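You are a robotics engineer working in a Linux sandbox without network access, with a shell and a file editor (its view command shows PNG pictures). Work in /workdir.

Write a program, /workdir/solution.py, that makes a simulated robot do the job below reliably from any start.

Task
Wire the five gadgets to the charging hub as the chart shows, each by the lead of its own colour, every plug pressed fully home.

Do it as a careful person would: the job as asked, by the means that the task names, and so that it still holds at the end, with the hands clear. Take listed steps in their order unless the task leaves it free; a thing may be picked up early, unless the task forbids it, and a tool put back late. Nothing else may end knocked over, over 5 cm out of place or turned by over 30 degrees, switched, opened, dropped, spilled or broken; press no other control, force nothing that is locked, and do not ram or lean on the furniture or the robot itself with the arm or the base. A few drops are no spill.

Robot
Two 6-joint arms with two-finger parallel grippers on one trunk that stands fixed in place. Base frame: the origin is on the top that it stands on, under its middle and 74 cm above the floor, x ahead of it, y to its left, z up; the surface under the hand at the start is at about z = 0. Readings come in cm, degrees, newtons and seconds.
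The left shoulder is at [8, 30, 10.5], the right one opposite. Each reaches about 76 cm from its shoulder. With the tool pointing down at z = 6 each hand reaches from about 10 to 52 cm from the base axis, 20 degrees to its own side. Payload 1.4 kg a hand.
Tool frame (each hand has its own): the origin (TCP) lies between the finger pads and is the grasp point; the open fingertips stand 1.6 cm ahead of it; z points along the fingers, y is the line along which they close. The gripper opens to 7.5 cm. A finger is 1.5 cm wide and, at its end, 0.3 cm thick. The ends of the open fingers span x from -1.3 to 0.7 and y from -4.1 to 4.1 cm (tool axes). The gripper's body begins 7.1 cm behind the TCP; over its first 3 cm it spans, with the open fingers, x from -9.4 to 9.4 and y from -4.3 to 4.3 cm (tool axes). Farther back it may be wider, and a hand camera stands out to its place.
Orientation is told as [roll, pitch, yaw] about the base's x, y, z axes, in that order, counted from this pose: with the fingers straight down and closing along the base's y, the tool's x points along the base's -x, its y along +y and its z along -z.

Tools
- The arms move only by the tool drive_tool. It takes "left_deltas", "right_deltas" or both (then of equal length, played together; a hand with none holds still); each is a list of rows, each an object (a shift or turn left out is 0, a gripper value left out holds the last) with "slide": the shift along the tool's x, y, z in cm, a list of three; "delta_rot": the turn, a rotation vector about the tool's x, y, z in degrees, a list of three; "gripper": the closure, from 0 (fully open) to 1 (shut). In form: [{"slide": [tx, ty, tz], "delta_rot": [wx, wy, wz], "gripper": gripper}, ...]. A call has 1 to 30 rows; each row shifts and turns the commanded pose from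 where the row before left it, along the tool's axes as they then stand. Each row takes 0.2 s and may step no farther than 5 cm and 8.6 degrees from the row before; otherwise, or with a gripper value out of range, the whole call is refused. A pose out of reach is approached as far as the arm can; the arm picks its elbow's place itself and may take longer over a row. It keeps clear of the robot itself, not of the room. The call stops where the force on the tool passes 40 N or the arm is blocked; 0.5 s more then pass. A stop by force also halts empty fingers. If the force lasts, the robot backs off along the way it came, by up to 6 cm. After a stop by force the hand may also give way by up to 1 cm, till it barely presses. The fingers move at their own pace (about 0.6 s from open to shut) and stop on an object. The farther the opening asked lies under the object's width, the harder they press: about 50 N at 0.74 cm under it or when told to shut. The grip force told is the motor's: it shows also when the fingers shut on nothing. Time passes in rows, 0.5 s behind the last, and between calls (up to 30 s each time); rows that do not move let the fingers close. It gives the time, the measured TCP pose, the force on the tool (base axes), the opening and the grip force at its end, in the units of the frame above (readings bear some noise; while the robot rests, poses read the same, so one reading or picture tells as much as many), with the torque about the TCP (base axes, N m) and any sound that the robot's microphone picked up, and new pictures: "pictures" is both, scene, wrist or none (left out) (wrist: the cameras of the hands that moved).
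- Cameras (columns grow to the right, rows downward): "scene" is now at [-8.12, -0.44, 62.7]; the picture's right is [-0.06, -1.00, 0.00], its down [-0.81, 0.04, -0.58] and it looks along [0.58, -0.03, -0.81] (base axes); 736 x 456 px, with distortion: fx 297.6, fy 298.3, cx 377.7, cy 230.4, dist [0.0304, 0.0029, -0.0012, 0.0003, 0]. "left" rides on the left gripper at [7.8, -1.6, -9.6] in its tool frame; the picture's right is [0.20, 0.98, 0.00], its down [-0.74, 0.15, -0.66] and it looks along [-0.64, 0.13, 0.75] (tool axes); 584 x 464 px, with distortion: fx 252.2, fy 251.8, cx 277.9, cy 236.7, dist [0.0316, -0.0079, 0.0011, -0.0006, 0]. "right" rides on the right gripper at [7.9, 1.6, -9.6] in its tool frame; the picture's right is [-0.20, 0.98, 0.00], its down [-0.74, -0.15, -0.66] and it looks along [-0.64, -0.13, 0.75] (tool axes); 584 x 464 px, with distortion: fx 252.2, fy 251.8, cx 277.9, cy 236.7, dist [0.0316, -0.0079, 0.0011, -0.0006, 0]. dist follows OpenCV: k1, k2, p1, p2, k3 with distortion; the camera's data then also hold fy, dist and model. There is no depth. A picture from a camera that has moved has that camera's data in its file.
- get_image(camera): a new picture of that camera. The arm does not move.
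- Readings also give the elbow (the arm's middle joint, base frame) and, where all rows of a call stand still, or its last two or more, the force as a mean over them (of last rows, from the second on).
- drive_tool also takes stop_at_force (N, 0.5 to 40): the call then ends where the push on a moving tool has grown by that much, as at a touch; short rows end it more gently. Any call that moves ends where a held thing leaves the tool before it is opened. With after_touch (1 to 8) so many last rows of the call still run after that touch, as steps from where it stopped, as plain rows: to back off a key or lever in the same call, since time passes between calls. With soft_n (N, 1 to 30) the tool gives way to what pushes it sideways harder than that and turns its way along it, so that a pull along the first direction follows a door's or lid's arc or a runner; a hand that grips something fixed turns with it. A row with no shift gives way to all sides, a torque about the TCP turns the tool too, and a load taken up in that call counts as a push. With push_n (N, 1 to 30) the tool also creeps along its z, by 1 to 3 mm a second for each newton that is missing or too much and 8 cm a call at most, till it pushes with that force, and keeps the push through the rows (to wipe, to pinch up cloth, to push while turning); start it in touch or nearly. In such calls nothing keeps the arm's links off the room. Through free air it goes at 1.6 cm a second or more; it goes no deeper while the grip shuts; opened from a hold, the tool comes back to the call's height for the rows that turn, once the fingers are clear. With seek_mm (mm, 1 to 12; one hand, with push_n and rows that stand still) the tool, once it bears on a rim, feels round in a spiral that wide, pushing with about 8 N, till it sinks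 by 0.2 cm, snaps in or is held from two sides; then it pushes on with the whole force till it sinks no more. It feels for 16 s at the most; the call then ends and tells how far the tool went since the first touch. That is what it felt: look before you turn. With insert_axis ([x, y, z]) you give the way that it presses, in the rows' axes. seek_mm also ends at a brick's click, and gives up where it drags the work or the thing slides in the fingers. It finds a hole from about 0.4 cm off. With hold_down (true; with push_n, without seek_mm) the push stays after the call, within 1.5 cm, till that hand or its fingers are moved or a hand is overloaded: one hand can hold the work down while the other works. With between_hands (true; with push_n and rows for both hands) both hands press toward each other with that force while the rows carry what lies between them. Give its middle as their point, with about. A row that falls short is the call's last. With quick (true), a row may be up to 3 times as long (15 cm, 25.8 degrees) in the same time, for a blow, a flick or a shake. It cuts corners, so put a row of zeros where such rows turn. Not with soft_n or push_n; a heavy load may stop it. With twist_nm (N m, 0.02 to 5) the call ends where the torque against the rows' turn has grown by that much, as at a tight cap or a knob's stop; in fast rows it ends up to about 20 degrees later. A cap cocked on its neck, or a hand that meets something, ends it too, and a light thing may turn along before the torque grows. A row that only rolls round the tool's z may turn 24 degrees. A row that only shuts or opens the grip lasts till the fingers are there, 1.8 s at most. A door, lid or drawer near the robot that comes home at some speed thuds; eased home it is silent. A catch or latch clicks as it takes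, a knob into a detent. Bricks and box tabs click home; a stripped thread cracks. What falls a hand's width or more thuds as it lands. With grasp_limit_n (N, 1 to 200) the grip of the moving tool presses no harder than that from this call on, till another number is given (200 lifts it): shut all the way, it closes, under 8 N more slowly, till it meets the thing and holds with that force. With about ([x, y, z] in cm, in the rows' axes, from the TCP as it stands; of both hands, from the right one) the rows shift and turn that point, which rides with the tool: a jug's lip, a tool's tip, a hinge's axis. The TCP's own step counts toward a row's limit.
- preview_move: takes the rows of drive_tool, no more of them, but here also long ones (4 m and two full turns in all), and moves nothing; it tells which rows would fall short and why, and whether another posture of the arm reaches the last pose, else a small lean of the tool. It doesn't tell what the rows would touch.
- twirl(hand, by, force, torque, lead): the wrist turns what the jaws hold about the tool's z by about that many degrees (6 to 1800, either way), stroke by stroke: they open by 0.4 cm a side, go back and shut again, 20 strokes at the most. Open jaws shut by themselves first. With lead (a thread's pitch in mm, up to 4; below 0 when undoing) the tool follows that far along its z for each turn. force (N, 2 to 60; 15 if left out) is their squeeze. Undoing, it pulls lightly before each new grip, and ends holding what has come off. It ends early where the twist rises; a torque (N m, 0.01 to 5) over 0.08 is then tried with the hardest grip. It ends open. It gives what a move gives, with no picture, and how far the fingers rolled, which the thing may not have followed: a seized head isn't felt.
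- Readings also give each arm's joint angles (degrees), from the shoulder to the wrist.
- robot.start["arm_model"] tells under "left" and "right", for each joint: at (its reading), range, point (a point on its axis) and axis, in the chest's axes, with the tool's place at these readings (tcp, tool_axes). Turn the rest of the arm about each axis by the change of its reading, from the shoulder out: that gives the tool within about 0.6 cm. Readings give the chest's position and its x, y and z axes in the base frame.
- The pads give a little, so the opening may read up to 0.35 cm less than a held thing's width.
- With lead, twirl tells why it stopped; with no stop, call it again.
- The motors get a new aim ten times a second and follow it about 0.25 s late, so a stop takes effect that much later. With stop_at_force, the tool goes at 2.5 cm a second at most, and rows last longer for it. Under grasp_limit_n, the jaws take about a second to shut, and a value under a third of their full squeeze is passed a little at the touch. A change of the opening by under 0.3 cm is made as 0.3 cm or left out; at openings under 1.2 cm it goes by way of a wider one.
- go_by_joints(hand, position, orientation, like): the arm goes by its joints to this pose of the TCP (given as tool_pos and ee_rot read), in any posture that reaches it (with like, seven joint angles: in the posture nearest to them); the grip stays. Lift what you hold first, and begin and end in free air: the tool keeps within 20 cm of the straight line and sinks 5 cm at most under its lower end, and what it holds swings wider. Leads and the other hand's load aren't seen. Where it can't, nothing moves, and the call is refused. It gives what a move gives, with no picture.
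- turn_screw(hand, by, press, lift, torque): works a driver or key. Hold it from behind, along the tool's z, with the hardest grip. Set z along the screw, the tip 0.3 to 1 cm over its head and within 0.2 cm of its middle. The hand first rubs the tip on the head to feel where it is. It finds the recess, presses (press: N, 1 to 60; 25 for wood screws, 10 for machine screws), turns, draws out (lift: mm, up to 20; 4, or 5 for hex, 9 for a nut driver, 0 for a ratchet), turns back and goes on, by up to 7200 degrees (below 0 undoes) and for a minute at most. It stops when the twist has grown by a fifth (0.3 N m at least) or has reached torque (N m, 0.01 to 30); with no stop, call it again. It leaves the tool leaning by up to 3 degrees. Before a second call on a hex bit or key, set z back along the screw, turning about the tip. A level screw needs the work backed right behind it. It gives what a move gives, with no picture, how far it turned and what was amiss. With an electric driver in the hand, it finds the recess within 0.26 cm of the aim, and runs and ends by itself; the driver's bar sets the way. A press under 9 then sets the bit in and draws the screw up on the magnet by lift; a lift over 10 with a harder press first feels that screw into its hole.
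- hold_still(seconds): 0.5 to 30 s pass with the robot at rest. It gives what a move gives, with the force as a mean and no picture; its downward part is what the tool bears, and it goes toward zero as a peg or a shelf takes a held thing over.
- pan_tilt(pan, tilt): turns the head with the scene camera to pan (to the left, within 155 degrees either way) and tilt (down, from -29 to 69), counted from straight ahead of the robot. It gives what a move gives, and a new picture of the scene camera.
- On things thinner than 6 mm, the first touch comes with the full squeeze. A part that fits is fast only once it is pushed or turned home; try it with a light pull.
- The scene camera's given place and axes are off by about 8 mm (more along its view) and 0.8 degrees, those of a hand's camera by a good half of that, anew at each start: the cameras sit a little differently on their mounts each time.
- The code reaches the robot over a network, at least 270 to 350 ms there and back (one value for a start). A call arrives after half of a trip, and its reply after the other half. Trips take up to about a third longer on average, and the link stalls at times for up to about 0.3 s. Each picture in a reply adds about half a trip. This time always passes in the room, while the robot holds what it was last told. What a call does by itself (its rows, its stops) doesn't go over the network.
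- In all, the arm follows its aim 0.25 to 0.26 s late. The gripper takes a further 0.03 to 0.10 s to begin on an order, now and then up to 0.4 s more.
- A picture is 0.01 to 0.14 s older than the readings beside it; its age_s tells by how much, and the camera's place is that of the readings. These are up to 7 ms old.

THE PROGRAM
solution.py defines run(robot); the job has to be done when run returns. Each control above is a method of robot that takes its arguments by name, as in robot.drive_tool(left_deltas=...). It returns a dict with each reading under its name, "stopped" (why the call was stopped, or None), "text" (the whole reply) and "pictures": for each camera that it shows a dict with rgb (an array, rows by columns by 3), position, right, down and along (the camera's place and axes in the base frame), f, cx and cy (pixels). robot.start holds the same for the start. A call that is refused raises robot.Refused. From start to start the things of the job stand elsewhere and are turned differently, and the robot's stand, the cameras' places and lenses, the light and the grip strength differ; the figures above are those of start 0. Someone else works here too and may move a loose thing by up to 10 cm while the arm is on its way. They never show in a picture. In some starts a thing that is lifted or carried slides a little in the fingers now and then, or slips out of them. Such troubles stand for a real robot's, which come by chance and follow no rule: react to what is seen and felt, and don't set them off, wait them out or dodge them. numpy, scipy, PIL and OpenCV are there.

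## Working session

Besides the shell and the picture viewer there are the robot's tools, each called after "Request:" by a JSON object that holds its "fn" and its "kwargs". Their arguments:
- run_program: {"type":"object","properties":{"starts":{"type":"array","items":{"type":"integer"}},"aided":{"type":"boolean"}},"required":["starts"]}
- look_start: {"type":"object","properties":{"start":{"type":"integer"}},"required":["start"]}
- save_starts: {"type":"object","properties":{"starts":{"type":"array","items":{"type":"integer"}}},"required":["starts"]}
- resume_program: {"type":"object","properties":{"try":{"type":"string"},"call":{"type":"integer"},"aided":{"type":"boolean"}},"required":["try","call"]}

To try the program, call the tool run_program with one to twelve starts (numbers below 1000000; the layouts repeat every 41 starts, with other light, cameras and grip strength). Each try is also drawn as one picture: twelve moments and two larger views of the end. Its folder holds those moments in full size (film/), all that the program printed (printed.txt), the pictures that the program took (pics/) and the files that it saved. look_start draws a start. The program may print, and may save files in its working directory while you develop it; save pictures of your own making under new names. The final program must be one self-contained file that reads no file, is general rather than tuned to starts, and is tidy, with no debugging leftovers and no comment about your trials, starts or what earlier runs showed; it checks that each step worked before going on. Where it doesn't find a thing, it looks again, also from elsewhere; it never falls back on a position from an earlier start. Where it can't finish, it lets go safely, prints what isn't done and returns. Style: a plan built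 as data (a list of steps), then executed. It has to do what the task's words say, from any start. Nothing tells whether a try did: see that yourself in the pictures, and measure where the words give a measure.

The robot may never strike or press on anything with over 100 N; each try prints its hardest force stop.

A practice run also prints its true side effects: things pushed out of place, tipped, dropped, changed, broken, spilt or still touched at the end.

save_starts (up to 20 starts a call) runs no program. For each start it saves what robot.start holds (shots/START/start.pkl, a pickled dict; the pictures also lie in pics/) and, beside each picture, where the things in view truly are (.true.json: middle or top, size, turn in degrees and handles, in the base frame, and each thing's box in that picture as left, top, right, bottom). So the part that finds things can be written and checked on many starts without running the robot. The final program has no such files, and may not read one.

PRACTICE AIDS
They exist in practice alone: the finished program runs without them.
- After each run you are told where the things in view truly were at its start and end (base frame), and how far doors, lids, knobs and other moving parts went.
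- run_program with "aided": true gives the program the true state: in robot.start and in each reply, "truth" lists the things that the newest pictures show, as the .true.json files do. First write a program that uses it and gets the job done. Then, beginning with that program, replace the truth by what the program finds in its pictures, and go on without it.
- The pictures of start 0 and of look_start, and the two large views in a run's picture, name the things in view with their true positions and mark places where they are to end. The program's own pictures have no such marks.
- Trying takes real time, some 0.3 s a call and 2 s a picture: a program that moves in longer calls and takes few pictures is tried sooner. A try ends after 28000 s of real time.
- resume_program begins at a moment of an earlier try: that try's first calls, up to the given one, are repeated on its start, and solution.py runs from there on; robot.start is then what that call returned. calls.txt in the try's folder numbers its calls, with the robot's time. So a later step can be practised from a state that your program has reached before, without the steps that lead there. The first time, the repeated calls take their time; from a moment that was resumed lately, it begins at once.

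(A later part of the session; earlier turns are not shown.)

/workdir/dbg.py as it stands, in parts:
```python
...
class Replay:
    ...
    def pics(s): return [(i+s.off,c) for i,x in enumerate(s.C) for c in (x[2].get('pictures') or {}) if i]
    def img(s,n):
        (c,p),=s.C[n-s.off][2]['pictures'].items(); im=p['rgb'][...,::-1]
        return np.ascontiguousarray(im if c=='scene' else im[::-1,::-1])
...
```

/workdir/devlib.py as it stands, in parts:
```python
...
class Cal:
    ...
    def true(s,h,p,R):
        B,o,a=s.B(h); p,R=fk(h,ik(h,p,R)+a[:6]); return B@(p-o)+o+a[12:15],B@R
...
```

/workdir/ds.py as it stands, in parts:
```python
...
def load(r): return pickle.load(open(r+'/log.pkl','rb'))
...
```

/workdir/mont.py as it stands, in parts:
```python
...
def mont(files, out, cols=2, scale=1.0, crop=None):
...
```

```bash
cd /workdir && cat parts/p5_motion.py parts/p6_station.py
```

```text
# ---------------------------------------------------------------- moving the arms

PARKED = np.array([0, -55, 60, -5, 0, 0.0])  # folded back, out of the head camera's way
READY = np.array([0, -20, 85, 70, 0, 0.0])
OPENING = 7.5
FRICTION = np.array([0.42, 0.6, 0.7, 0.62, 0.55, 0.52])  # the lead that a joint needs to move at all
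LINK_RADII = (4.0, 4.8, 3.6, 4.0)
# The hand as balls (x, y, z, radius) in the tool's axes; a finger's y counts outward from its pad.
FINGER = np.array([(0.7, 0.1, 1.6, 0), (-1.3, 0.1, 1.6, 0), (-2.2, 0.4, -0.5, 0), (-3.6, 0.6, -2.6, 0), (-6, 0.8, -4.8, 0),
                   (0.7, 0, -1.5, 0), (0.7, 1.6, -1.7, 0), (0.7, 3.2, -5, 0), (-3, 3, -6, 0)])
PALM = np.array([(x, y, z, 0) for x in (-9.4, -6, -2.7, 0.6) for y in (-4.3, -1.5, 1.5, 4.3) for z in (-7.1, -10)]
                + [(-4.4, 0, -12, 3.3), (-4.4, 0, -15.5, 3.3), (3.5, 0, -12, 1.2)])
BALL = np.array([v / np.linalg.norm(v) for v in itertools.product((-1, 0, 1), repeat=3) if any(v)])
TRUNK = [(0, 0, 0, 4.5, 4.5, 70)] + [(7, 30 * side, 0, 5.5, 5.5, 15) for side in (1, -1)]


@dataclass(frozen=True)
class Room:
    """What a moving arm has to keep clear of."""
    boxes: tuple  # (x, y, heading, half depth, half width, height), standing on the table
    wall: float
    floor: float = 0.0
    load: tuple = ()  # balls in the tool's axes for what the hand holds

    def gaps(self, balls, boxes):
        boxes = np.array(boxes, float)
        offset = balls[:, None, :2] - boxes[:, :2]
        cosine, sine = np.cos(np.radians(boxes[:, 2])), np.sin(np.radians(boxes[:, 2]))
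        beyond = np.stack([abs(offset[..., 0] * cosine + offset[..., 1] * sine) - boxes[:, 3],
                           abs(offset[..., 1] * cosine - offset[..., 0] * sine) - boxes[:, 4],
                           balls[:, None, 2] - boxes[:, 5]])
        return np.linalg.norm(np.maximum(beyond, 0), axis=0) + np.minimum(beyond.max(0), 0) - balls[:, 3:]

    def clearance(self, arm, q, opening):
        corners, axes = arm.model.links(q)
        hand = np.vstack([(FINGER + [0, opening / 2, 0, 0]) * [1, side, 1, 1] for side in (1, -1)]
                         + [PALM, [*arm.model.mount[0], 1.8], *self.load])
        hand[:, :3] = corners[-1] + (hand[:, :3] + TCP_FROM_WRIST) @ axes.T
        links = np.vstack([np.c_[np.linspace(a, b, count), np.full(count, radius)]
                           for a, b, radius, count in zip(corners, corners[1:], LINK_RADII, (6, 2, 7, 3))])
        balls = np.vstack([hand, links[3:]])
        own_arm = np.linalg.norm(hand[:, None, :3] - links[:5, :3], axis=2) - hand[:, 3:] - links[:5, 3]
        return min(self.gaps(balls, self.boxes + (TRUNK[0],)).min(), self.gaps(hand, TRUNK[1:]).min(), own_arm.min(),
                   (self.wall - balls[:, 1] - balls[:, 3]).min(), (balls[:, 2] - balls[:, 3]).min() - self.floor)


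def joint_line(start, goal, step=3.0):
    count = int(abs(goal - start).max() / step) + 1
    return [start + (goal - start) * k / count for k in range(1, count + 1)]


class Arm:
    """One arm.  Its soft joints trail the command, so it is told a learned lead beyond each goal."""

    def __init__(self, station, hand):
        self.station, self.hand = station, hand
        self.model = ArmModel(hand, station.reply)
        self.told = self.q
        self.lead = {1: FRICTION.copy(), -1: -FRICTION}
        self.parked = False
        self.rest_height = 0.0  # the height of the TCP at which what it holds stands on the table

    @property
    def q(self):
        return read_joints(self.station.reply, self.hand)

    @property
    def pose(self):
        return self.model.tool(self.q)

    @property
    def opening(self):
        return self.station.reply[self.hand + "_width"]

    @property
    def force(self):
        return np.array(self.station.reply[self.hand + "_wrist_force"])

    @property
    def middle_lead(self):
        return (self.lead[1] + self.lead[-1]) / 2

    def solids(self, q, opening):
        """Convex solids that cover the arm in a picture."""
        corners, axes = self.model.links(q)
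        tcp = corners[-1] + axes @ TCP_FROM_WRIST
        hand = [(FINGER[:, :3] + [0, opening / 2, 0]) * [1, side, 1] for side in (1, -1)] + [block(-9.4, 0.9, 9.4, -10, -5.6)]
        return [tcp + part @ axes.T for part in hand] + [
            np.vstack([a + radius * BALL, b + radius * BALL])
            for a, b, radius in zip([corners[0] * [1, 1, 0], *corners], [*corners, tcp - 13 * axes[:, 2]], (6, *LINK_RADII, 4))]

    def rows_through(self, commands, step):
        """Rows of at most this step (or, for 0, one a command) through these joint commands, and the command after each."""
        fine = [self.told]
        for command in commands:
            fine += joint_line(fine[-1], command, 0.3 * min(step, 3) or 4)
        poses = [forward(self.hand, q) for q in fine]

        def row(i, j):
            return {"slide": (poses[i][1].T @ (poses[j][0] - poses[i][0])).tolist(),
                    "delta_rot": turn_vector(poses[i][1].T @ poses[j][1]).tolist()}

        rows, last = [], 0
        for k in range(1, len(fine)):
            ahead = row(last, min(k + 1, len(fine) - 1))
            if k == len(fine) - 1 or max(np.linalg.norm(ahead["slide"]), np.linalg.norm(ahead["delta_rot"]) / 1.75) > step:
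                rows.append((row(last, k), fine[k]))
                last = k
        return rows

    def drive(self, commands, step=4.5, opening=None, still=0, look=False, **options):
        """Plays joint commands.  Returns False if the touch that the options ask for ended the move."""
        rows = self.rows_through(commands, step)
        rows += [({}, rows[-1][1] if rows else self.told)] * max(still + look, not rows)
        if opening is not None:
            rows[0] = {**rows[0][0], "gripper": float(np.clip(1 - opening / OPENING, 0, 1))}, rows[0][1]
        while rows:
            batch, rows = rows[:30], rows[30:]
            reply = self.station.call("drive_tool", **{self.hand + "_deltas": [row for row, _ in batch]},
                                      pictures="wrist" if look and not rows else "none", **options)
            self.told = batch[-1][1]
            note(self.hand[0], len(batch), np.round(self.pose[0], 2), np.round(self.told - self.q, 1), self.force, self.opening)  #DEV
            if reply["stopped"] or "as far as the arm can" in reply["text"]:
                for arm in self.station.arms:
                    arm.told = arm.q
                if "stop_at_force" in options and reply["stopped"]:
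                    return False
                raise Trouble(f"the {self.hand} arm stopped: {reply['stopped'] or 'it fell short'}")
        return True

    def grip(self, opening):
        self.drive([], opening=opening)
        self.rest_height = self.pose[0][2]

    def look(self):
        """What the hand's camera shows now, and the pixels that the hand itself hides."""
        pictures = self.station.reply.get("pictures") or {}
        if self.hand not in pictures:
            pictures = self.station.robot.get_image(camera=self.hand)["pictures"]
        view = View(pictures[self.hand], self.model.camera(self.q))
        return view, covered(view, self.solids(self.q, self.opening)[:3], 3)

    def follow(self, path, push=None, **options):
        """Goes along a path of joint readings, with the lead that each joint's way of moving needs.

        The push is a force that the tool is to exert meanwhile, and the point of the tool where it acts.
        """
        commands, last, way = [], self.q, np.zeros(6)
        for q in path:
            way = np.where(abs(q - last) > 0.06, np.sign(q - last), way)
            last = np.where(abs(q - last) > 0.06, q, last)
            commands.append(q + self.lead[1] * (1 + way) / 2 + self.lead[-1] * (1 - way) / 2
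                            + (self.model.lead_for_force(q, *push) if push else 0))
        arrived = self.drive(commands, **options)
        if arrived and not push:
            surprise = np.clip(path[-1] - self.q, -0.6, 0.6)
            for sign in (1, -1):
                self.lead[sign] = np.clip(self.lead[sign] + surprise * np.where(way == sign, 0.7, 0.3), -2.5, 2.5)
        return arrived

    def exerted(self, direction, point):
        """The force along a direction that the joints' lag behind their command stands for."""
        unit = self.model.lead_for_force(self.q, direction, point)
        return (self.told - self.q - self.middle_lead) @ unit / (unit @ unit)

    def straight(self, goal, start=None, step=1.0):
        """The joint path of a straight move to a pose, or None if it leaves the arm's reach."""
        start = start or self.pose
        twist = turn_vector(start[1].T @ goal[1])
        count = int(max(np.linalg.norm(goal[0] - start[0]), np.linalg.norm(twist) / 3) / step) + 1
        path = [self.model.joints(start[0] + (goal[0] - start[0]) * k / count, start[1] @ turn(twist * k / count))
                for k in range(1, count + 1)]
        return None if any(q is None for q in path) else path

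    def move(self, position, axes=None, **options):
        path = self.straight((position, self.pose[1] if axes is None else axes))
        if path is None:
            raise Trouble(f"the {self.hand} arm cannot reach that far")
        return self.follow(path, **options)

    def settle(self, position, axes, within=0.08, **options):
        """Moves to a pose and corrects what the friction leaves."""
        for _ in range(3):
            self.move(position, axes, **options)
            if np.linalg.norm(self.pose[0] - position) < within:
                break

    def is_clear(self, path, room, margin, opening=None):
        opening = self.opening if opening is None else opening
        return path is not None and all(room.clearance(self, q, opening) > margin for q in path[::-1])

    def route(self, start, goal, room, opening):
        """A joint path that keeps clear of the room: direct, by way of raised poses, or by a detour."""
        margin = min(1.5, *(room.clearance(self, q, opening) - 0.2 for q in (start, goal)))

        def raised(q):
            position, axes = self.model.tool(q)
            lifts = [self.model.joints(position + rise * UP, axes) for rise in (14, 8, 4)]
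            return [[]] + [[lift] for lift in lifts if lift is not None][:1] + [[np.r_[q[0], READY[1:]]]]

        chance = np.random.default_rng(0)
        detours = ([chance.uniform([-70, -35, 60, 30, -30, -60], [70, 20, 120, 80, 30, 60])] for _ in range(60))
        for stops in itertools.chain((a + b for a in raised(start) for b in raised(goal)), detours):
            stops = [start, *stops, goal]
            path = [q for a, b in zip(stops, stops[1:]) for q in joint_line(a, b)]
            if self.is_clear(path, room, margin, opening):
                return path
        raise Trouble(f"the {self.hand} arm has no free way")

    def level_route(self, start, goal, room, opening, rises):
        """A path of straight moves that keeps what the hand holds level and low, or None."""
        ends = [self.model.joints(*pose) for pose in (start, goal)]
        if any(q is None for q in ends):
            return None
        margin = min(0.6, *(room.clearance(self, q, opening) - 0.15 for q in ends))
        asides = [np.array([x, y, 0.0]) for x, y in ((0, 0), (-4, 0), (-9, 0), (-15, 0), (7, 0), (0, 7), (0, -7))]
        ways = [[start, (start[0] + a + rise * UP, start[1]), (goal[0] + b + rise * UP, goal[1]), goal]
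                for rise in rises for a in asides for b in asides[:4]]
        for stops in sorted(ways, key=lambda way: sum(np.linalg.norm(b[0] - a[0]) for a, b in zip(way, way[1:]))):
            legs = [self.straight(b, a) for a, b in zip(stops, stops[1:])]
            if all(self.is_clear(leg, room, margin, opening) for leg in legs):
                return sum(legs, [])
        return None

    def reaches(self, poses, room, margin, opening):
        joints = [self.model.joints(*pose) for pose in poses]
        return all(q is not None for q in joints) and self.is_clear(joints, room, margin, opening)

    def travel(self, goal, room, opening=None, **options):
        """Goes to these joint readings through free air."""
        self.station.other(self).park(room)
        if self.parked:
            self.drive([READY])
            self.parked = False
        self.follow(self.route(self.q, goal, room, max(self.opening, opening or 0)), opening=opening, **options)

    def fold(self):
        """Goes from near READY to PARKED.

        On that way the wrist passes over the arm's base, which it can only do from an exactly known command.
        """
        position, axes = forward(self.hand, READY)
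        orientation = Rotation.from_matrix(axes @ DOWN).as_euler("xyz", degrees=True)
        self.station.call("go_by_joints", hand=self.hand, position=position.tolist(), orientation=orientation.tolist())
        self.told = READY
        self.drive([PARKED])
        self.parked = True

    def park(self, room):
        if not self.parked:
            self.drive(self.route(self.q, READY, room, self.opening))
            self.fold()

# ---------------------------------------------------------------- the robot and what it knows

# Calibration poses: (swing from the hub's bearing, reach, height, heading against the swing, tilt).
TOUR = [(0, 26, 27, 0, 30), (-25, 32, 23, 35, 28), (0, 38, 23, 0, 22), (20, 33, 23, -35, 28), (10, 26, 20, -15, 35),
        (18, 24, 11, -45, 38), (0, 23, 9, 0, 42), (0, 23, 14, 0, 12), (-22, 24, 11, 45, 38), (-12, 28, 21, -15, 35),
        (8, 30, 31, 15, 48)]


class Station:
    def __init__(self, robot):
        self.robot, self.reply = robot, robot.start
        self.arms = [Arm(self, hand) for hand in SIDE]
        self.head = HeadModel()
        self.sounds = []
        self.hub, self.wall, self.ports = None, None, None
        self.gadgets = {}  # colour -> pose
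        self.measured = set()  # the gadgets whose pose was read off their lettering
        self.plugged = set()  # (colour, end), where the end is "hub" or "gadget"
        self.identified = []  # (colour, end, place) of plugs that the fingers have told apart
        self.scene = None

    def call(self, name, **arguments):
        try:
            self.reply = getattr(self.robot, name)(**arguments)
        except self.robot.Refused as refusal:
            raise Trouble(f"the robot refused {name}: {refusal}") from refusal
        self.sounds += re.findall(r"snap|pop|thud", " ".join(re.findall(r"heard: (.*)", self.reply["text"])))
        return self.reply

    def other(self, arm):
        return self.arms[arm is self.arms[0]]

    def room(self, without=(), grow=0.0, **options):
        """The obstacles as they stand now, but for the gadgets of these colours."""
        rail = rail_x(self.hub)
        boxes = [(*self.hub, HUB.depth / 2 + grow, HUB.width / 2 + grow, HUB.height + grow),
                 (rail + 0.5, self.hub[1], 0, 0.5 + grow, 50, RAIL_HEIGHT + grow),
                 (rail + 29, self.hub[1], 0, 5, 150, 100)]
        boxes += [(rail + front + 10, self.hub[1] - 4, 0, 10 + grow, 23 + grow, top) for front, top in ((4, 14), (9, 24), (14, 42))]
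        boxes += [(*pose, GADGETS[colour].depth / 2 + grow, GADGETS[colour].width / 2 + grow, GADGETS[colour].height + grow)
                  for colour, pose in self.gadgets.items() if colour not in without]
        return Room(tuple(boxes), self.wall - grow, **options)

    def head_view(self, pan, tilt):
        picture = self.call("pan_tilt", pan=float(pan), tilt=float(tilt))["pictures"]["scene"]
        return View(picture, self.head.camera(picture))

    def pan_to_hub(self):
        return bearing([self.hub[0] - 4, self.hub[1] - 4])

    def fold_arms(self):
        """Lifts both hands straight out from between the things and parks them."""
        for arm in self.arms:
            arm.drive([arm.q + [0, -20, 5, 0, 0, 0], READY])
            arm.fold()

    def find_hub(self):
        for pan in (self.reply["head pan, tilt"][0], 15, 45, -15):
            view = self.head_view(pan, 55)
            shares = colour_shares(view, view.on_level(view.lens[:2, 2], 0)[0], 30)
            self.hub = find_body(view, evidence(shares, "dark"), HUB, (35, 60), (-25, 65))
            if self.hub is not None:
                self.wall = find_wall(view, shares, self.hub)
                return
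        raise Trouble("the hub is nowhere to be seen")

    def read_chart(self):
        for swing, tilt in ((0, 30), (-12, 22), (12, 35)):
            view = self.head_view(self.pan_to_hub() + swing, tilt)
            self.ports = read_chart(view, colour_shares(view, self.hub, 30), self.hub)
            if self.ports:
                return
        raise Trouble("the chart cannot be read")

    def look_round(self, swing=0, tilt=55):
        """A head view, the pixels that the robot hides in it, and its colours."""
        view = self.head_view(self.pan_to_hub() + swing, tilt)
        robot = [drum(4.5, 0, 25), *(solid for arm in self.arms for solid in arm.solids(arm.q, arm.opening))]
        return view, covered(view, robot, 1), colour_shares(view, self.hub - [15, 0, 0], 25)

    def survey(self):
        """Parks the arms and finds the gadgets with the head camera."""
        for arm in self.arms:
            arm.park(self.room())
        snap(self)  #DEV
        for swing, tilt in ((0, 55), (-20, 48), (20, 48)):
            self.scene = view, hidden, shares = self.look_round(swing, tilt)
            found = {colour: find_gadget(view, shares, colour, self.hub) for colour in GADGETS}
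            if all(pose is not None for pose in found.values()):
                break
        self.gadgets.update({colour: pose for colour, pose in found.items() if pose is not None})
        self.measured = set()
        for colour, pose in self.gadgets.items():
            nearer = [placed(solid, place) for other, place in self.gadgets.items() if place[0] < pose[0] - 4
                      for solid in GADGETS[other].solids]
            pose, fit = locate(view, hidden | covered(view, nearer), GADGETS[colour], pose)
            note("  gadget", colour, pose, round(fit, 2), self.gadgets[colour] - pose)  #DEV
            if fit > 0.45:
                self.gadgets[colour] = pose
                self.measured.add(colour)

    def calibrate(self):
        """Shows each hand's camera the scene from many postures and fits the arms' errors to the pictures."""
        self.survey()
        room = self.room(grow=2.5, floor=2.5)
        pictures = [self.head_view(self.pan_to_hub() + swing, tilt).picture for swing, tilt in ((-20, 57), (0, 35), (15, 55))]
        shots = [(self.head, picture, picture) for picture in pictures]
        for arm in self.arms:
            toward = np.clip(bearing(self.hub - arm_base(arm.hand)), -48, 48)
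            for swing, reach, height, heading, tilt in TOUR:
                place = arm_base(arm.hand) * [1, 1, 0] + reach * along(toward + swing)
                goals = [arm.model.joints(place + (height + rise) * UP, aim(toward + swing + heading, tilt))
                         for rise in (0, 5, 10)]
                goals = [q for q in goals if q is not None and room.clearance(arm, q, OPENING) > 1.5]
                if goals:
                    arm.travel(goals[0], room, look=True)
                    shots.append((arm.model, arm.q, arm.look()[0].picture))
            arm.park(room)
        agreeing = calibrate(shots)
        note("calibrated", agreeing, *(m.errors for m in (self.head, *(a.model for a in self.arms))))  #DEV
        for arm in self.arms:
            if sum(count > 40 for count, shot in zip(agreeing, shots) if shot[0] is arm.model) < 5:
                raise Trouble(f"too few pictures of the {arm.hand} hand agree")
        views = [View(picture, model.camera(at)) for model, at, picture in shots]
        looks = [(view, np.zeros(view.rgb.shape[:2], bool)) for view in views if view.position[2] > 22]
        shift, fit = face_shift(looks, HUB_TOP, self.hub, 6, 4)
        note("hub", self.hub + shift, shift, fit)  #DEV
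        if fit < 0.25:
            raise Trouble("the hub's lettering cannot be made out")
        self.hub, self.wall = self.hub + shift, self.wall + shift[1]

    def socket(self, colour, end):
        """The body that takes this end of a lead, its pose, and the socket's place."""
        if end == "hub":
            body, pose, offset = HUB, self.hub, PORT_OFFSETS[self.ports[colour]]
        else:
            body, pose, offset = GADGETS[colour], self.gadgets[colour], 0
        return body, pose, placed(np.array([-body.depth / 2, offset, SOCKET_HEIGHT]), pose)
```

```bash
cd /workdir && cat parts/p7_gadgets.py parts/p9_run.py; cat dbg.py; cat res.sh; cat build.py
```

```text
# ---------------------------------------------------------------- standing the gadgets against the rail

# From the hub outward on either side: each gadget, and how far from the hub's middle it may stand.
ROWS = {1: (("blue", 20.0), ("red", 30.5)), -1: (("white", 21.0), ("yellow", 30.5), ("green", 40.5))}
# How each is taken: the height of the TCP, the thickness between the fingers, and whether from above.
HOLDS = {"red": (6.4, 6.0, True), "blue": (13.3, 0.7, True), "white": (8.9, 6.5, True),
         "yellow": (7.4, 6.2, False), "green": (7.4, 6.6, False)}
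LIFT = 1.8
PUSH_TILT = 45
FINGER_FRONT = np.array([-1.3, 0, 1.6])
FINGER_HEEL = np.array([0.7, 0, 1.6])


def slots(station):
    """A place at the rail for each gadget: within its lead's reach and as near as can be to where it stands."""
    places = {}
    for side, row in ROWS.items():
        edge = HUB.width / 2 + 1.2
        for colour, farthest in row:
            body = GADGETS[colour]
            out = np.clip(side * (station.gadgets[colour][1] - station.hub[1]), edge + 0.7 + body.width / 2, farthest)
            places[colour] = np.array([rail_x(station.hub) - body.depth / 2, station.hub[1] + side * out, 0])
            edge = out + body.width / 2
    return places


def stands_at(pose, slot):
    return abs(pose[0] - slot[0]) < 0.4 and abs(pose[1] - slot[1]) < 0.7 and abs(pose[2]) < 2.5


def outline_points(body, pose, heights=(0, 5.8)):
    corners = body_hull(body, pose)[[0, 2, 6, 4]]
    return np.vstack([np.linspace(a, b, 5, endpoint=False) + z * UP
                      for a, b in zip(corners, np.roll(corners, -1, 0)) for z in heights])


def room_for(station, colour, pose):
    """The gap that a gadget would have to the other gadgets and the hub at this pose."""
    points = outline_points(GADGETS[colour], pose)
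    room = station.room(without=[colour])
    return room.gaps(np.c_[points, np.zeros(len(points))], room.boxes[:1] + room.boxes[2:]).min()


def tool_at(pose, hold, rise=0.0):
    """The tool's pose for a hold, which is given in the frame of a thing at this pose."""
    return placed(hold[0], pose) + rise * UP, rz(pose[2]) @ hold[1]


def drawn_back(pose, by):
    return pose[0] - by * pose[1][:, 2], pose[1]


def gadget_holds(colour):
    height, _, from_above = HOLDS[colour]
    if from_above:
        return [(height * UP - 0.015 * tilt * along(heading), aim(heading, tilt))
                for tilt in (0, 15, 30, 42) for heading in (90, -90)]
    return [(height * UP - along(heading), aim(heading, 65))
            for heading in (0, 15, -15, 30, -30, 45, -45, 60, -60, 75, -75, 90, -90)]


def plan_carry(station, colour, goal):
    """An arm and a hold with which a gadget can be carried to this pose, or None."""
    pose, body = station.gadgets[colour], GADGETS[colour]
    room = station.room(without=[colour])
    for hold, arm in itertools.product(gadget_holds(colour), station.arms):
        ends = [tool_at(place, hold) for place in (pose, goal)]
        if arm.reaches([drawn_back(end, by) for end in ends for by in (0, 3, 6, 9)], room, 0.3, OPENING):
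            points = (outline_points(body, (0, 0, 0), (0, 5.8, min(body.height, 12))) - hold[0]) @ hold[1]
            loaded = replace(room, load=tuple(np.c_[points, np.zeros(len(points))]))
            path = arm.level_route(tool_at(pose, hold, LIFT), tool_at(goal, hold, LIFT), loaded, HOLDS[colour][1],
                                   (0, RAIL_HEIGHT))
            if path:
                return arm, hold, path
    return None


def check_gadget(arm, colour, pose):
    """Makes sure with the hand's camera that a gadget still stands there; gives its place as seen."""
    view, hidden = arm.look()
    values = evidence(colour_shares(view, pose, 20), colour) * ~hidden
    outline, solids = Outline(view, values), GADGETS[colour].solids
    place, total = best_fit(lambda p: sum(outline.total(placed(solid, (*p, pose[2]))) for solid in solids), pose[:2], (0.7, 0.7))
    seen = (covered(view, [placed(solid, pose) for solid in solids]) & ~hidden).sum()
    note("check_gadget", colour, place - pose[:2], round(total / seen, 2))  #DEV
    if total < 0.3 * seen or distance(place, pose) > 2.0:
        raise Trouble(f"the {GADGETS[colour].name} is no longer where it was")
    return np.array([*place, pose[2]])


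def carry_gadget(station, colour, goal, arm, hold, path):
    pose, thickness = station.gadgets[colour], HOLDS[colour][1]
    opening = min(OPENING, thickness + 3)
    taken = tool_at(pose, hold)
    arm.travel(arm.model.joints(*drawn_back(taken, 9)), station.room(), opening=opening, look=True)
    seen = check_gadget(arm, colour, pose)
    if colour not in station.measured:
        across = taken[1][:, 1]
        taken = taken[0] + across * ((seen - pose) @ across), taken[1]
    arm.settle(*drawn_back(taken, 5), within=0.15)
    arm.move(*taken, step=1.0)
    arm.grip(0)
    if abs(arm.opening - thickness) > 0.7:
        raise Trouble(f"the {GADGETS[colour].name} was missed")
    middle = (5 * UP - hold[0]) @ hold[1]
    weight = 2.0
    for _ in range(3):
        arm.move(taken[0] + LIFT * UP, taken[1], push=(weight * UP, middle), step=1.0)
        weight = np.clip(arm.exerted(UP, middle), 0, 14)
        note("weight", weight, arm.pose[0] - taken[0])  #DEV
    arm.follow(path, push=(weight * UP, middle), step=1.5)
    if arm.opening < thickness - 0.8:
        raise Trouble(f"the {GADGETS[colour].name} has slipped")
    put = tool_at(goal, hold)
    arm.move(*put, push=(0 * UP, middle), step=0.6)
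    arm.grip(opening)
    station.gadgets[colour] = goal
    arm.move(*drawn_back(put, 9), step=2.5)


def pushing_pose(x, y, rise=0.0):
    """The tool's pose with the front of its fingertips at this place."""
    axes = aim(0, PUSH_TILT)
    return np.array([x, y, 2.7 + rise]) - axes @ FINGER_FRONT, axes


def plan_push(station, colour, slot):
    """An arm that can push a gadget straight back into its slot, and the x to begin at, or None."""
    pose, body = station.gadgets[colour], GADGETS[colour]
    if abs(pose[1] - slot[1]) > 0.7 or abs(pose[2]) > 18 or pose[0] > slot[0] + 1:
        return None
    if min(room_for(station, colour, place) for place in np.linspace(pose, slot, 6)) < -0.3:
        return None
    start, end = body_hull(body, pose)[:, 0].min() - 2, slot[0] - body.depth / 2
    poses = [pushing_pose(start - 1, slot[1], 5), *(pushing_pose(x, slot[1]) for x in np.linspace(start, end, 4))]
    for arm in sorted(station.arms, key=lambda arm: distance(arm_base(arm.hand), slot)):
        if arm.reaches(poses, station.room(without=[colour]), 0.1, 4.5):
            return arm, start
    return None


def push_gadget(station, colour, slot, arm, start):
    """Pushes a gadget with two fingertips till its back lies flat against the rail."""
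    body = GADGETS[colour]
    above = pushing_pose(start - 1, slot[1], 5)
    arm.travel(arm.model.joints(*above), station.room(), opening=min(body.width - 2.6, 6.5), look=True)
    check_gadget(arm, colour, station.gadgets[colour])
    arm.move(*pushing_pose(start, slot[1]))
    end = pushing_pose(slot[0] - body.depth / 2 + 0.5, slot[1])
    arm.move(*end, push=(0 * UP, FINGER_FRONT), step=0.8)
    arm.move(*end, push=(9 * along(0), FINGER_FRONT), still=2)
    note("pushed", arm.pose[0] - end[0], arm.exerted(along(0), FINGER_FRONT))  #DEV
    station.gadgets[colour] = slot
    arm.follow(arm.straight(pushing_pose(slot[0] - body.depth / 2 - 4, slot[1], 1))
               + [arm.model.joints(*pushing_pose(slot[0] - body.depth / 2 - 5, slot[1], 4))])


def move_one_gadget(station, places):
    """Does the simplest move that brings a gadget nearer to its slot.  Gives False if there is none."""
    waiting = [colour for colour in places if not stands_at(station.gadgets[colour], places[colour])]
    for colour in waiting:
        plan = plan_push(station, colour, places[colour])
        if plan:
            note("PUSH", colour, station.gadgets[colour], places[colour], plan[0].hand)  #DEV
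            push_gadget(station, colour, places[colour], *plan)
            return True
    goals = [(colour, places[colour] - [gap, 0, 0]) for gap in (1.0, 4.0) for colour in waiting]
    goals += [(colour, places[colour] - [gap, 0, 0]) for gap in (11.0, 15.0) for colour in waiting]
    for colour, goal in goals:
        pose = station.gadgets[colour]
        if room_for(station, colour, goal) > 0.2 and (abs(pose[1] - goal[1]) > 0.7 or abs(pose[2]) > 18 or pose[0] > goal[0] + 5):
            plan = plan_carry(station, colour, goal)
            if plan:
                note("CARRY", colour, pose, goal, plan[0].hand, plan[1][0], plan[1][1][:, 2], len(plan[2]))  #DEV
                carry_gadget(station, colour, goal, *plan)
                return True
    return False


def stand_gadgets(station):
    """Stands every gadget square against the rail, so that the rail takes the push of its plug."""
    for _ in range(4):
        station.survey()
        if len(station.gadgets) < len(GADGETS):
            raise Trouble("a gadget is nowhere to be seen")
        places = slots(station)
        note("slots", places)  #DEV
        if all(stands_at(station.gadgets[colour], place) for colour, place in places.items()):
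            return
        for _ in range(12):
            if not move_one_gadget(station, places):
                break
    raise Trouble("the gadgets do not stand against the rail")


# ---------------------------------------------------------------- the plan

@dataclass(frozen=True)
class Step:
    title: str
    action: object
    arguments: tuple = ()


def let_go(station):
    """Sets down whatever a hand holds and lifts the hand clear."""
    for arm in station.arms:
        if not arm.parked:
            position, axes = arm.pose
            try:
                if station.reply[arm.hand + "_gripper_force"] > 5 and arm.opening > 0.4:
                    arm.move(position * [1, 1, 0] + arm.rest_height * UP, axes, step=1.0)
                arm.grip(min(arm.opening + 1.6, OPENING))
                position, axes = arm.pose
                for goal in ((position + 7 * UP, axes), drawn_back((position, axes), 9), (position - [6, 0, -2], axes)):
                    path = arm.straight(goal)
                    if arm.is_clear(path, station.room(floor=-5), min(0, station.room(floor=-5).clearance(arm, arm.q, arm.opening)) - 0.1):
                        arm.follow(path, step=2.0)
                        break
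            except Trouble as trouble:
                note("let_go", trouble)  #DEV
                continue


def wiring_plan(station):
    """The leads nearest to the sockets come first, and of each the end with the shorter way."""
    plugs = {colour: free_plugs(station, colour, station.scene) for colour in GADGETS}
    plan = []
    for colour in sorted(plugs, key=lambda colour: -max((pose[0] for pose in plugs[colour].values()), default=0)):
        ways = {end: distance(pose, station.socket(colour, end)[2]) for end, pose in plugs[colour].items()}
        for end in sorted(ENDS, key=lambda end: ways.get(end, 100)):
            target = f"port {station.ports[colour]}" if end == "hub" else f"the {GADGETS[colour].name}"
            plan.append(Step(f"plug the {colour} lead into {target}", connect, (colour, end)))
    return plan


def execute(station, plan, rounds):
    """Runs the steps; one that fails is tried again after the others.  Gives those that stay undone."""
    for _ in range(rounds):
        failed = []
        for step in plan:
            try:
                note("STEP", step.title)  #DEV
                step.action(station, *step.arguments)
            except Trouble as trouble:
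                note("TROUBLE", trouble)  #DEV
                let_go(station)
                failed.append(step)
        plan = failed
    return plan


def finish(station):
    execute(station, [Step("stand the gadgets against the rail", stand_gadgets)], 2)
    for step in execute(station, wiring_plan(station), 2):
        print("Not done:", step.title)
    station.survey()


def run(robot):
    station = Station(robot)
    station.fold_arms()
    station.find_hub()
    station.read_chart()
    station.calibrate()
    finish(station)
from prog import *; from ds import *; from mont import mont
import glob,os
np.set_printoptions(precision=2,suppress=True,linewidth=200)
class Replay:
    "station at a given call of a recorded run"
    def __init__(s,run):
        s.run=sorted(glob.glob('/workdir/runs/'+run))[-1]; s.C=calls(s.run)
        s.snaps=sorted(int(re.findall(r'state(\d+)',f)[0]) for f in glob.glob(s.run+'/state*.pkl'))
        first=[int(m[1]) for l in open(s.run+'/log.txt') if (m:=re.match(r'#(\d+) ',l))][0]; s.off=first-1
    def reply(s,n):
        r={}
        for c in s.C[:n-s.off+1]: r.update(c[2]); r['pictures']=c[2].get('pictures')
        return r
    def at(s,n):
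        class R: start=s.reply(n); Refused=Exception
        k=max(x for x in s.snaps if x<=n); return resumed(R,f'{s.run}/state{k}.pkl')
    def pics(s): return [(i+s.off,c) for i,x in enumerate(s.C) for c in (x[2].get('pictures') or {}) if i]
    def img(s,n):
        (c,p),=s.C[n-s.off][2]['pictures'].items(); im=p['rgb'][...,::-1]
        return np.ascontiguousarray(im if c=='scene' else im[::-1,::-1])
    def look(s,n):
        st=s.at(n); (c,p),=st.reply['pictures'].items()
        if c=='scene': return st,None,View(p,st.head.camera(p)),None
        arm=st.arms[c=='right']; return (st,arm,*arm.look())
def gray(x): return np.dstack([np.clip(x*255,0,255).astype(np.uint8)]*3)
def flip(x): return np.ascontiguousarray(x[::-1,::-1])
#!/bin/bash
# res.sh run call [code]: solution.py that goes on from a saved state
cat > /workdir/x.py <<EOT
def run(robot):
    station = resumed(robot, '/workdir/runs/$1/state$2.pkl')
    ${3:-finish(station)}
EOT
cd /workdir && python3 build.py x.py && python3 -c "import prog"
import glob,sys,re
src=''.join(open(f).read() for f in sorted(glob.glob('/workdir/parts/p*.py')))
clean=''.join(l for l in src.splitlines(True) if not l.rstrip().endswith('#DEV'))
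open('/workdir/final.py','w').write(clean.rstrip()+'\n')
dev=src+'\n'+open('/workdir/devhead.py').read()
open('/workdir/prog.py','w').write(dev)
if len(sys.argv)>1:
    extra=open(sys.argv[1]).read() if sys.argv[1].endswith('.py') else ''
    open('/workdir/solution.py','w').write(clean.rstrip()+'\n' if sys.argv[1]=='final' else dev+'\n'+extra+'\n_run=run\ndef run(robot):\n    try: _run(Recorder(robot))\n    except Exception as e:\n        import traceback; note(traceback.format_exc()); print("CRASH", repr(e)[:150])\n')
```

```bash
cd /workdir && cat devhead.py mont.py; cat > t1.py <<'E'
from dbg import *
R=Replay('017_start0'); print(R.pics(), R.snaps)
ims=[R.img(n) for n in (130,131,134,213,228,271)]
mont(ims,3,'v/a.png')
E
python3 t1.py; grep -n "^#24[0-3]" runs/017_start0/log.txt | cut -c1-400
```

```text
import pickle as _pickle, time as _time
_log = None
def note(*a):
    global _log
    if _log is None: _log = open('log.txt', 'w')
    np.set_printoptions(precision=2, suppress=True, linewidth=200)
    print(*a, file=_log, flush=True)
class Recorder:
    def __init__(s, robot):
        s._r = robot; s.start = robot.start; s.Refused = robot.Refused; s.n = 0; s.f = open('calls.pkl', 'wb'); _pickle.dump(('start', {}, s.start), s.f)
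    def __getattr__(s, name):
        def f(**k):
            r = getattr(s._r, name)(**k); s.n += 1; _pickle.dump((name, k, r), s.f); s.f.flush()
            t = [l for l in r['text'].split('\n') if not l.startswith(('left_', 'right_', 'chest', 'head', 't:', 'left joints', 'right joints', 'taken')) and 'stops so far' not in l]
            note(f'#{s.n} t={r.get("t")}', name if name != 'drive_tool' else '', *list(r.get('pictures') or {}), *(['##', t] if t else []))
            return r
        return f
_PLAIN = ('hub', 'wall', 'ports', 'gadgets', 'measured', 'plugged', 'sounds', 'identified')
def snap(st):
    if not isinstance(st.robot, Recorder): return
    d = {k: getattr(st, k) for k in _PLAIN if hasattr(st, k)}; d['head'] = st.head.errors
    d['arms'] = [dict(errors=a.model.errors, mount=a.model.mount, told=a.told, lead=a.lead, parked=a.parked) for a in st.arms]
    _pickle.dump(d, open(f'state{st.robot.n}.pkl', 'wb')); note('SNAP', st.robot.n)
def restore(st, path):
    d = _pickle.load(open(path, 'rb'))
    for k in _PLAIN:
        if k in d: setattr(st, k, d[k])
    st.head.errors = d['head']
    for a, e in zip(st.arms, d['arms']):
        a.model.errors, a.model.mount, a.told, a.lead, a.parked = e['errors'], e['mount'], e['told'], e['lead'], e['parked']
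    if isinstance(st.robot, Recorder): st.robot.n = int(re.findall(r'state(\d+)', path)[0])
    return st
def resumed(robot, path):
    st = Station.__new__(Station); s0 = robot.start
    first = _pickle.load(open('/workdir/runs/011_start54/calls.pkl', 'rb'))[2]
    class R: start = dict(s0, pictures=first['pictures'])
    Station.__init__(st, R); st.robot = robot; st.reply = s0
    return restore(st, path)
import sys, cv2, numpy as np
def mont(files, out, cols=2, scale=1.0, crop=None):
    ims=[]
    for f in files:
        im=cv2.imread(f) if isinstance(f,str) else f
        if crop: im=im[crop[1]:crop[3],crop[0]:crop[2]]
        if scale!=1: im=cv2.resize(im,None,fx=scale,fy=scale,interpolation=cv2.INTER_CUBIC if scale>1 else cv2.INTER_AREA)
        ims.append(im)
    h=max(i.shape[0] for i in ims); w=max(i.shape[1] for i in ims)
    rows=(len(ims)+cols-1)//cols
    M=np.zeros((rows*h,cols*w,3),np.uint8)
    for k,i in enumerate(ims):
        M[k//cols*h:k//cols*h+i.shape[0],k%cols*w:k%cols*w+i.shape[1]]=i
    cv2.imwrite(out,M)
[(100, 'scene'), (101, 'scene'), (103, 'right'), (109, 'right'), (110, 'right'), (113, 'right'), (123, 'scene'), (124, 'scene'), (126, 'left'), (130, 'left'), (131, 'left'), (134, 'left'), (151, 'scene'), (153, 'left'), (157, 'left'), (158, 'left'), (161, 'left'), (171, 'scene'), (173, 'right'), (178, 'right'), (179, 'right'), (182, 'right'), (192, 'scene'), (194, 'right'), (206, 'scene'), (208, 'left'), (213, 'left'), (220, 'scene'), (222, 'left'), (228, 'left'), (229, 'left'), (232, 'left'), (247, 'scene'), (249, 'right'), (255, 'right'), (263, 'scene'), (265, 'right'), (271, 'right'), (278, 'scene')] [99, 100, 122, 123, 150, 170, 191, 205, 219, 246, 262, 277]
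428:#240 t=667.6 
430:#241 t=668.8 go_by_joints
431:#242 t=672.2  ## ["left hand out of reach, approached as far as the arm can: row 12 (row 12: the arm can't take that pose from this posture; short by 2.4 cm and 4.0 degrees)"]
434:#243 t=673.5 Traceback (most recent call last):
  File "/workdir/t1.py", line 4, in <module>
    mont(ims,3,'v/a.png')
    ~~~~^^^^^^^^^^^^^^^^^
  File "/workdir/mont.py", line 10, in mont
    rows=(len(ims)+cols-1)//cols
          ~~~~~~~~^~~~~
TypeError: unsupported operand type(s) for +: 'int' and 'str'
```

```bash
cd /workdir && cat > t1.py <<'E'
from dbg import *
R=Replay('017_start0')
ims=[R.img(n) for n in (130,131,134,213,228,271)]
mont(ims,'v/a.png',3,0.85)
E
python3 t1.py; sed -n 420,440p runs/017_start0/log.txt | cut -c1-300
```

```text
#237 t=661.0 
l 11 [40.59  4.59  3.93] [ 0.4 -0.3 -0.2 -2.4 -1.  -0.4] [-2.2  1.3 -0.3] 1.7
eased [0.89 0.07 0.08] [-2.2  1.3 -0.3]
#238 t=662.7 
l 4 [40.64  4.48  3.97] [ 0.3  0.  -0.1  0.3  0.3 -0.2] [-0.1  0.3 -0.4] 3.0
#239 t=665.1 
l 7 [36.67  4.48 10.81] [-0.3 -0.6 -0.7  0.4 -0.6 -0.3] [ 0.3  1.1 -1.3] 3.0
STEP plug the yellow lead into the emergency lantern
#240 t=667.6 
l 8 [32.6  30.03 31.84] [ 0.5 -0.3 -0.5  0.6  0.5  0.4] [-0.8 -1.3 -2.5] 3.0
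#241 t=668.8 go_by_joints
#242 t=672.2  ## ["left hand out of reach, approached as far as the arm can: row 12 (row 12: the arm can't take that pose from this posture; short by 2.4 cm and 4.0 degrees)"]
l 21 [21.53 30.42 63.52] [ -7.7 -16.2 -12.2 -34.4  -6.4   3.2] [ 0.  -0.4  0.4] 3.0
TROUBLE the left arm stopped: it fell short
#243 t=673.5 
l 1 [21.42 30.32 63.62] [-0.1  0.   0.2  0.  -0.4  0. ] [ 0.3 -0.5 -0.6] 4.6
STEP plug the yellow lead into port 2
#244 t=676.4 
l 10 [32.61 29.87 33.44] [0.5 0.3 1.5 1.  0.  0.7] [0.2 0.4 0.9] 4.6
#245 t=677.5 go_by_joints
#246 t=682.8 
```

View /workdir/v/a.png

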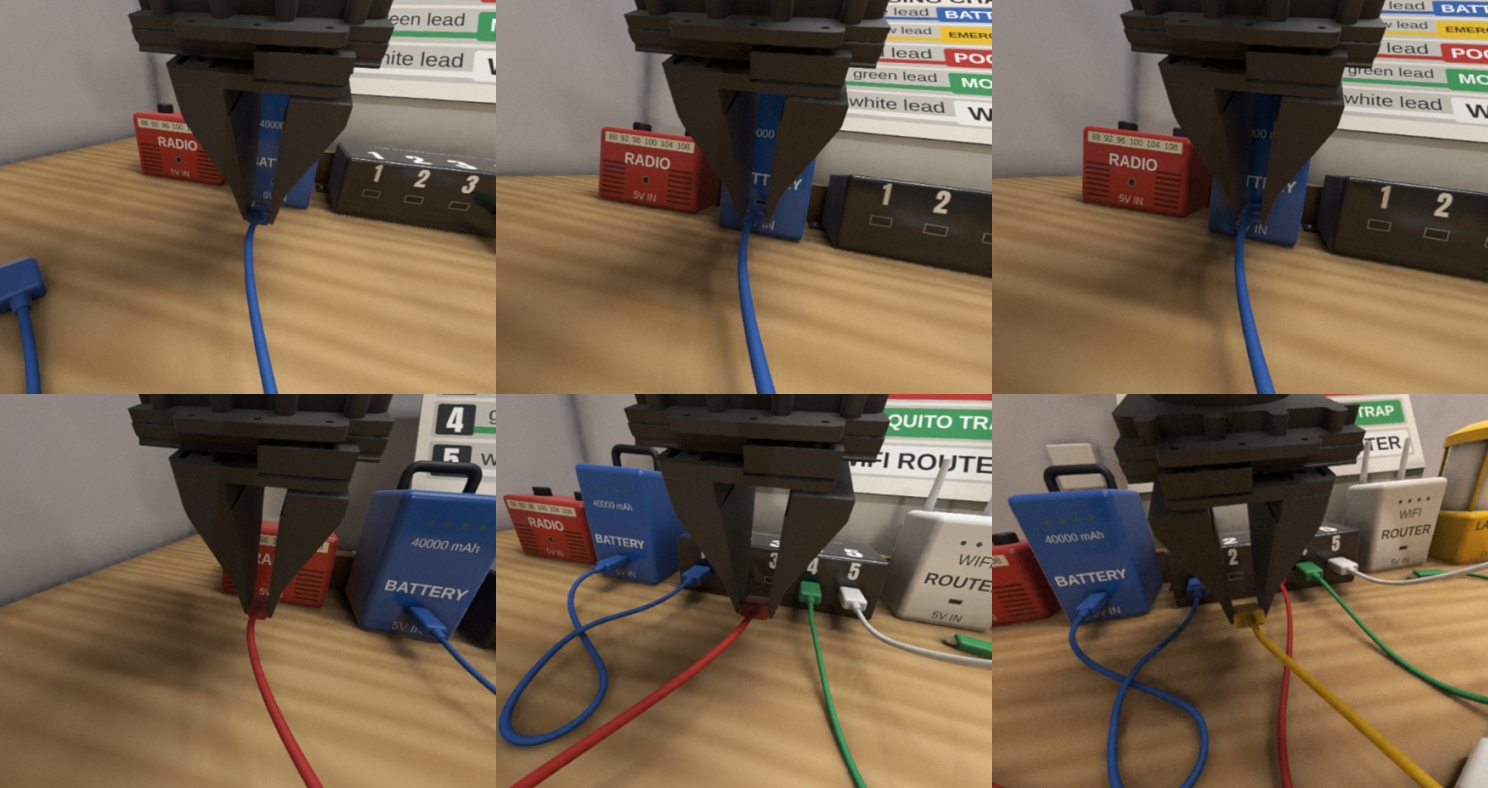

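```bash
cd /workdir && cat > t1.py <<'E'
from dbg import *
R=Replay('017_start0')
c=lambda n: cv2.resize(R.img(n)[130:330,200:520],None,fx=1.8,fy=1.8,interpolation=cv2.INTER_CUBIC)
ims=[c(171),c(192),c(206),R.img(194)[100:460],c(263),c(278)]
mont(ims,'v/a.png',3,0.9)
E
python3 t1.py
```

```text
(no output)
```

View /workdir/v/a.png

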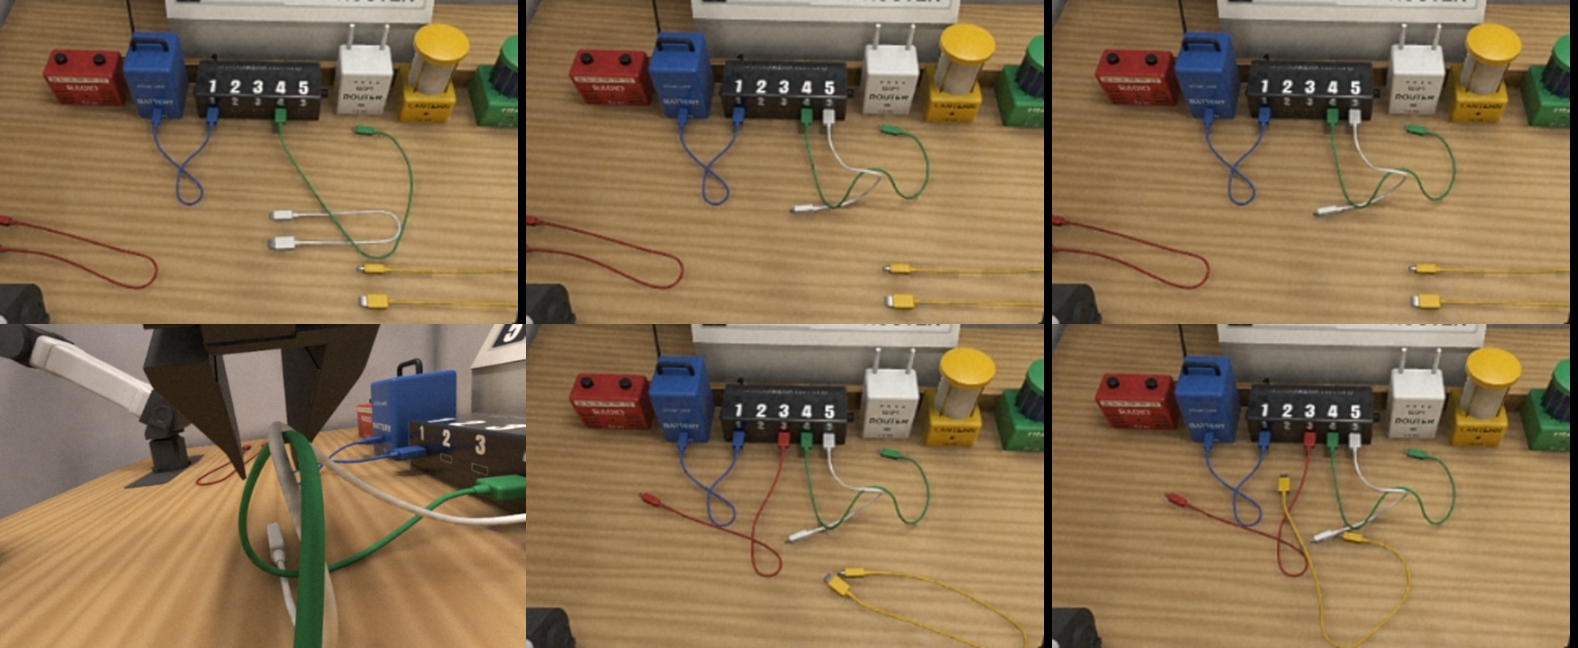

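```bash
cd /workdir && cat ds.py | head -40; ls shots | tr '\n' ' '
```

```text
import pickle,glob,numpy as np
def logs(pat='runs/010_start*'):
    return {int(r.split('start')[1]):r for r in sorted(glob.glob(pat))}
def load(r): return pickle.load(open(r+'/log.pkl','rb'))
def alltruth(L):
    T={}
    for l in L:
        for t in l['r'].get('truth',[]): T[t['name']]=t
    return T
def scenes(L): return [l['r']['pictures']['scene'] for l in L[1:] if 'scene' in l['r'].get('pictures',{})]
def calls(r):
    out=[]
    with open(r+'/calls.pkl','rb') as f:
        while True:
            try: out.append(pickle.load(f))
            except EOFError: return out
0 1 10 11 12 13 14 15 16 17 18 19 2 20 21 22 23 24 25 26 27 28 3 30 31 32 33 34 35 36 37 38 39 4 40 5 6 7 70 8 9 # notes
```

```bash
cd /workdir && ls shots/1/pics; python3 - <<'E'
import json,glob
T=json.load(open(glob.glob('shots/1/pics/*scene.true.json')[0]))
print(type(T), (T if isinstance(T,list) else T['things'])[:3])
E
ls *.py | tr '\n' ' '
```

```text
000_left.json
000_left.png
000_left.true.json
000_right.json
000_right.png
000_right.true.json
000_scene.json
000_scene.png
000_scene.true.json
<class 'dict'> [{'name': 'red lead', 'centre': [9.7, 54.9, 0.2], 'corners': [[4.9, 46.4, 0.2], [8.1, 45.3, 0.2], [15.6, 64.9, 0.6], [11.4, 66.3, 0.5]], 'top_z': 0.6, 'box': [296, 140, 334, 199]}, {'name': 'red wide plug', 'centre': [12.1, 68.3, 0.5], 'size': [1.8, 1.0, 4.5], 'yaw': -19.0, 'tilt': 90, 'foot_top_z': [0.0, 1.0], 'box': [291, 134, 300, 145]}, {'name': 'red small plug', 'centre': [16.3, 66.8, 0.6], 'size': [1.2, 1.1, 4.6], 'yaw': -19.0, 'tilt': 90, 'foot_top_z': [0.0, 1.1], 'box': [306, 130, 312, 141]}]
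build.py cal0.py dbg.py devhead.py devlib.py ds.py faces.py fake.py final.py fiterr.py gauge2.py geo.py kin.py last.py lg.py mont.py prog.py sfm.py solution.py t1.py t2.py t_cal.py t_close.py t_face.py t_held.py t_sur.py t_tip.py t_val.py tips.py tr.py x.py 
```

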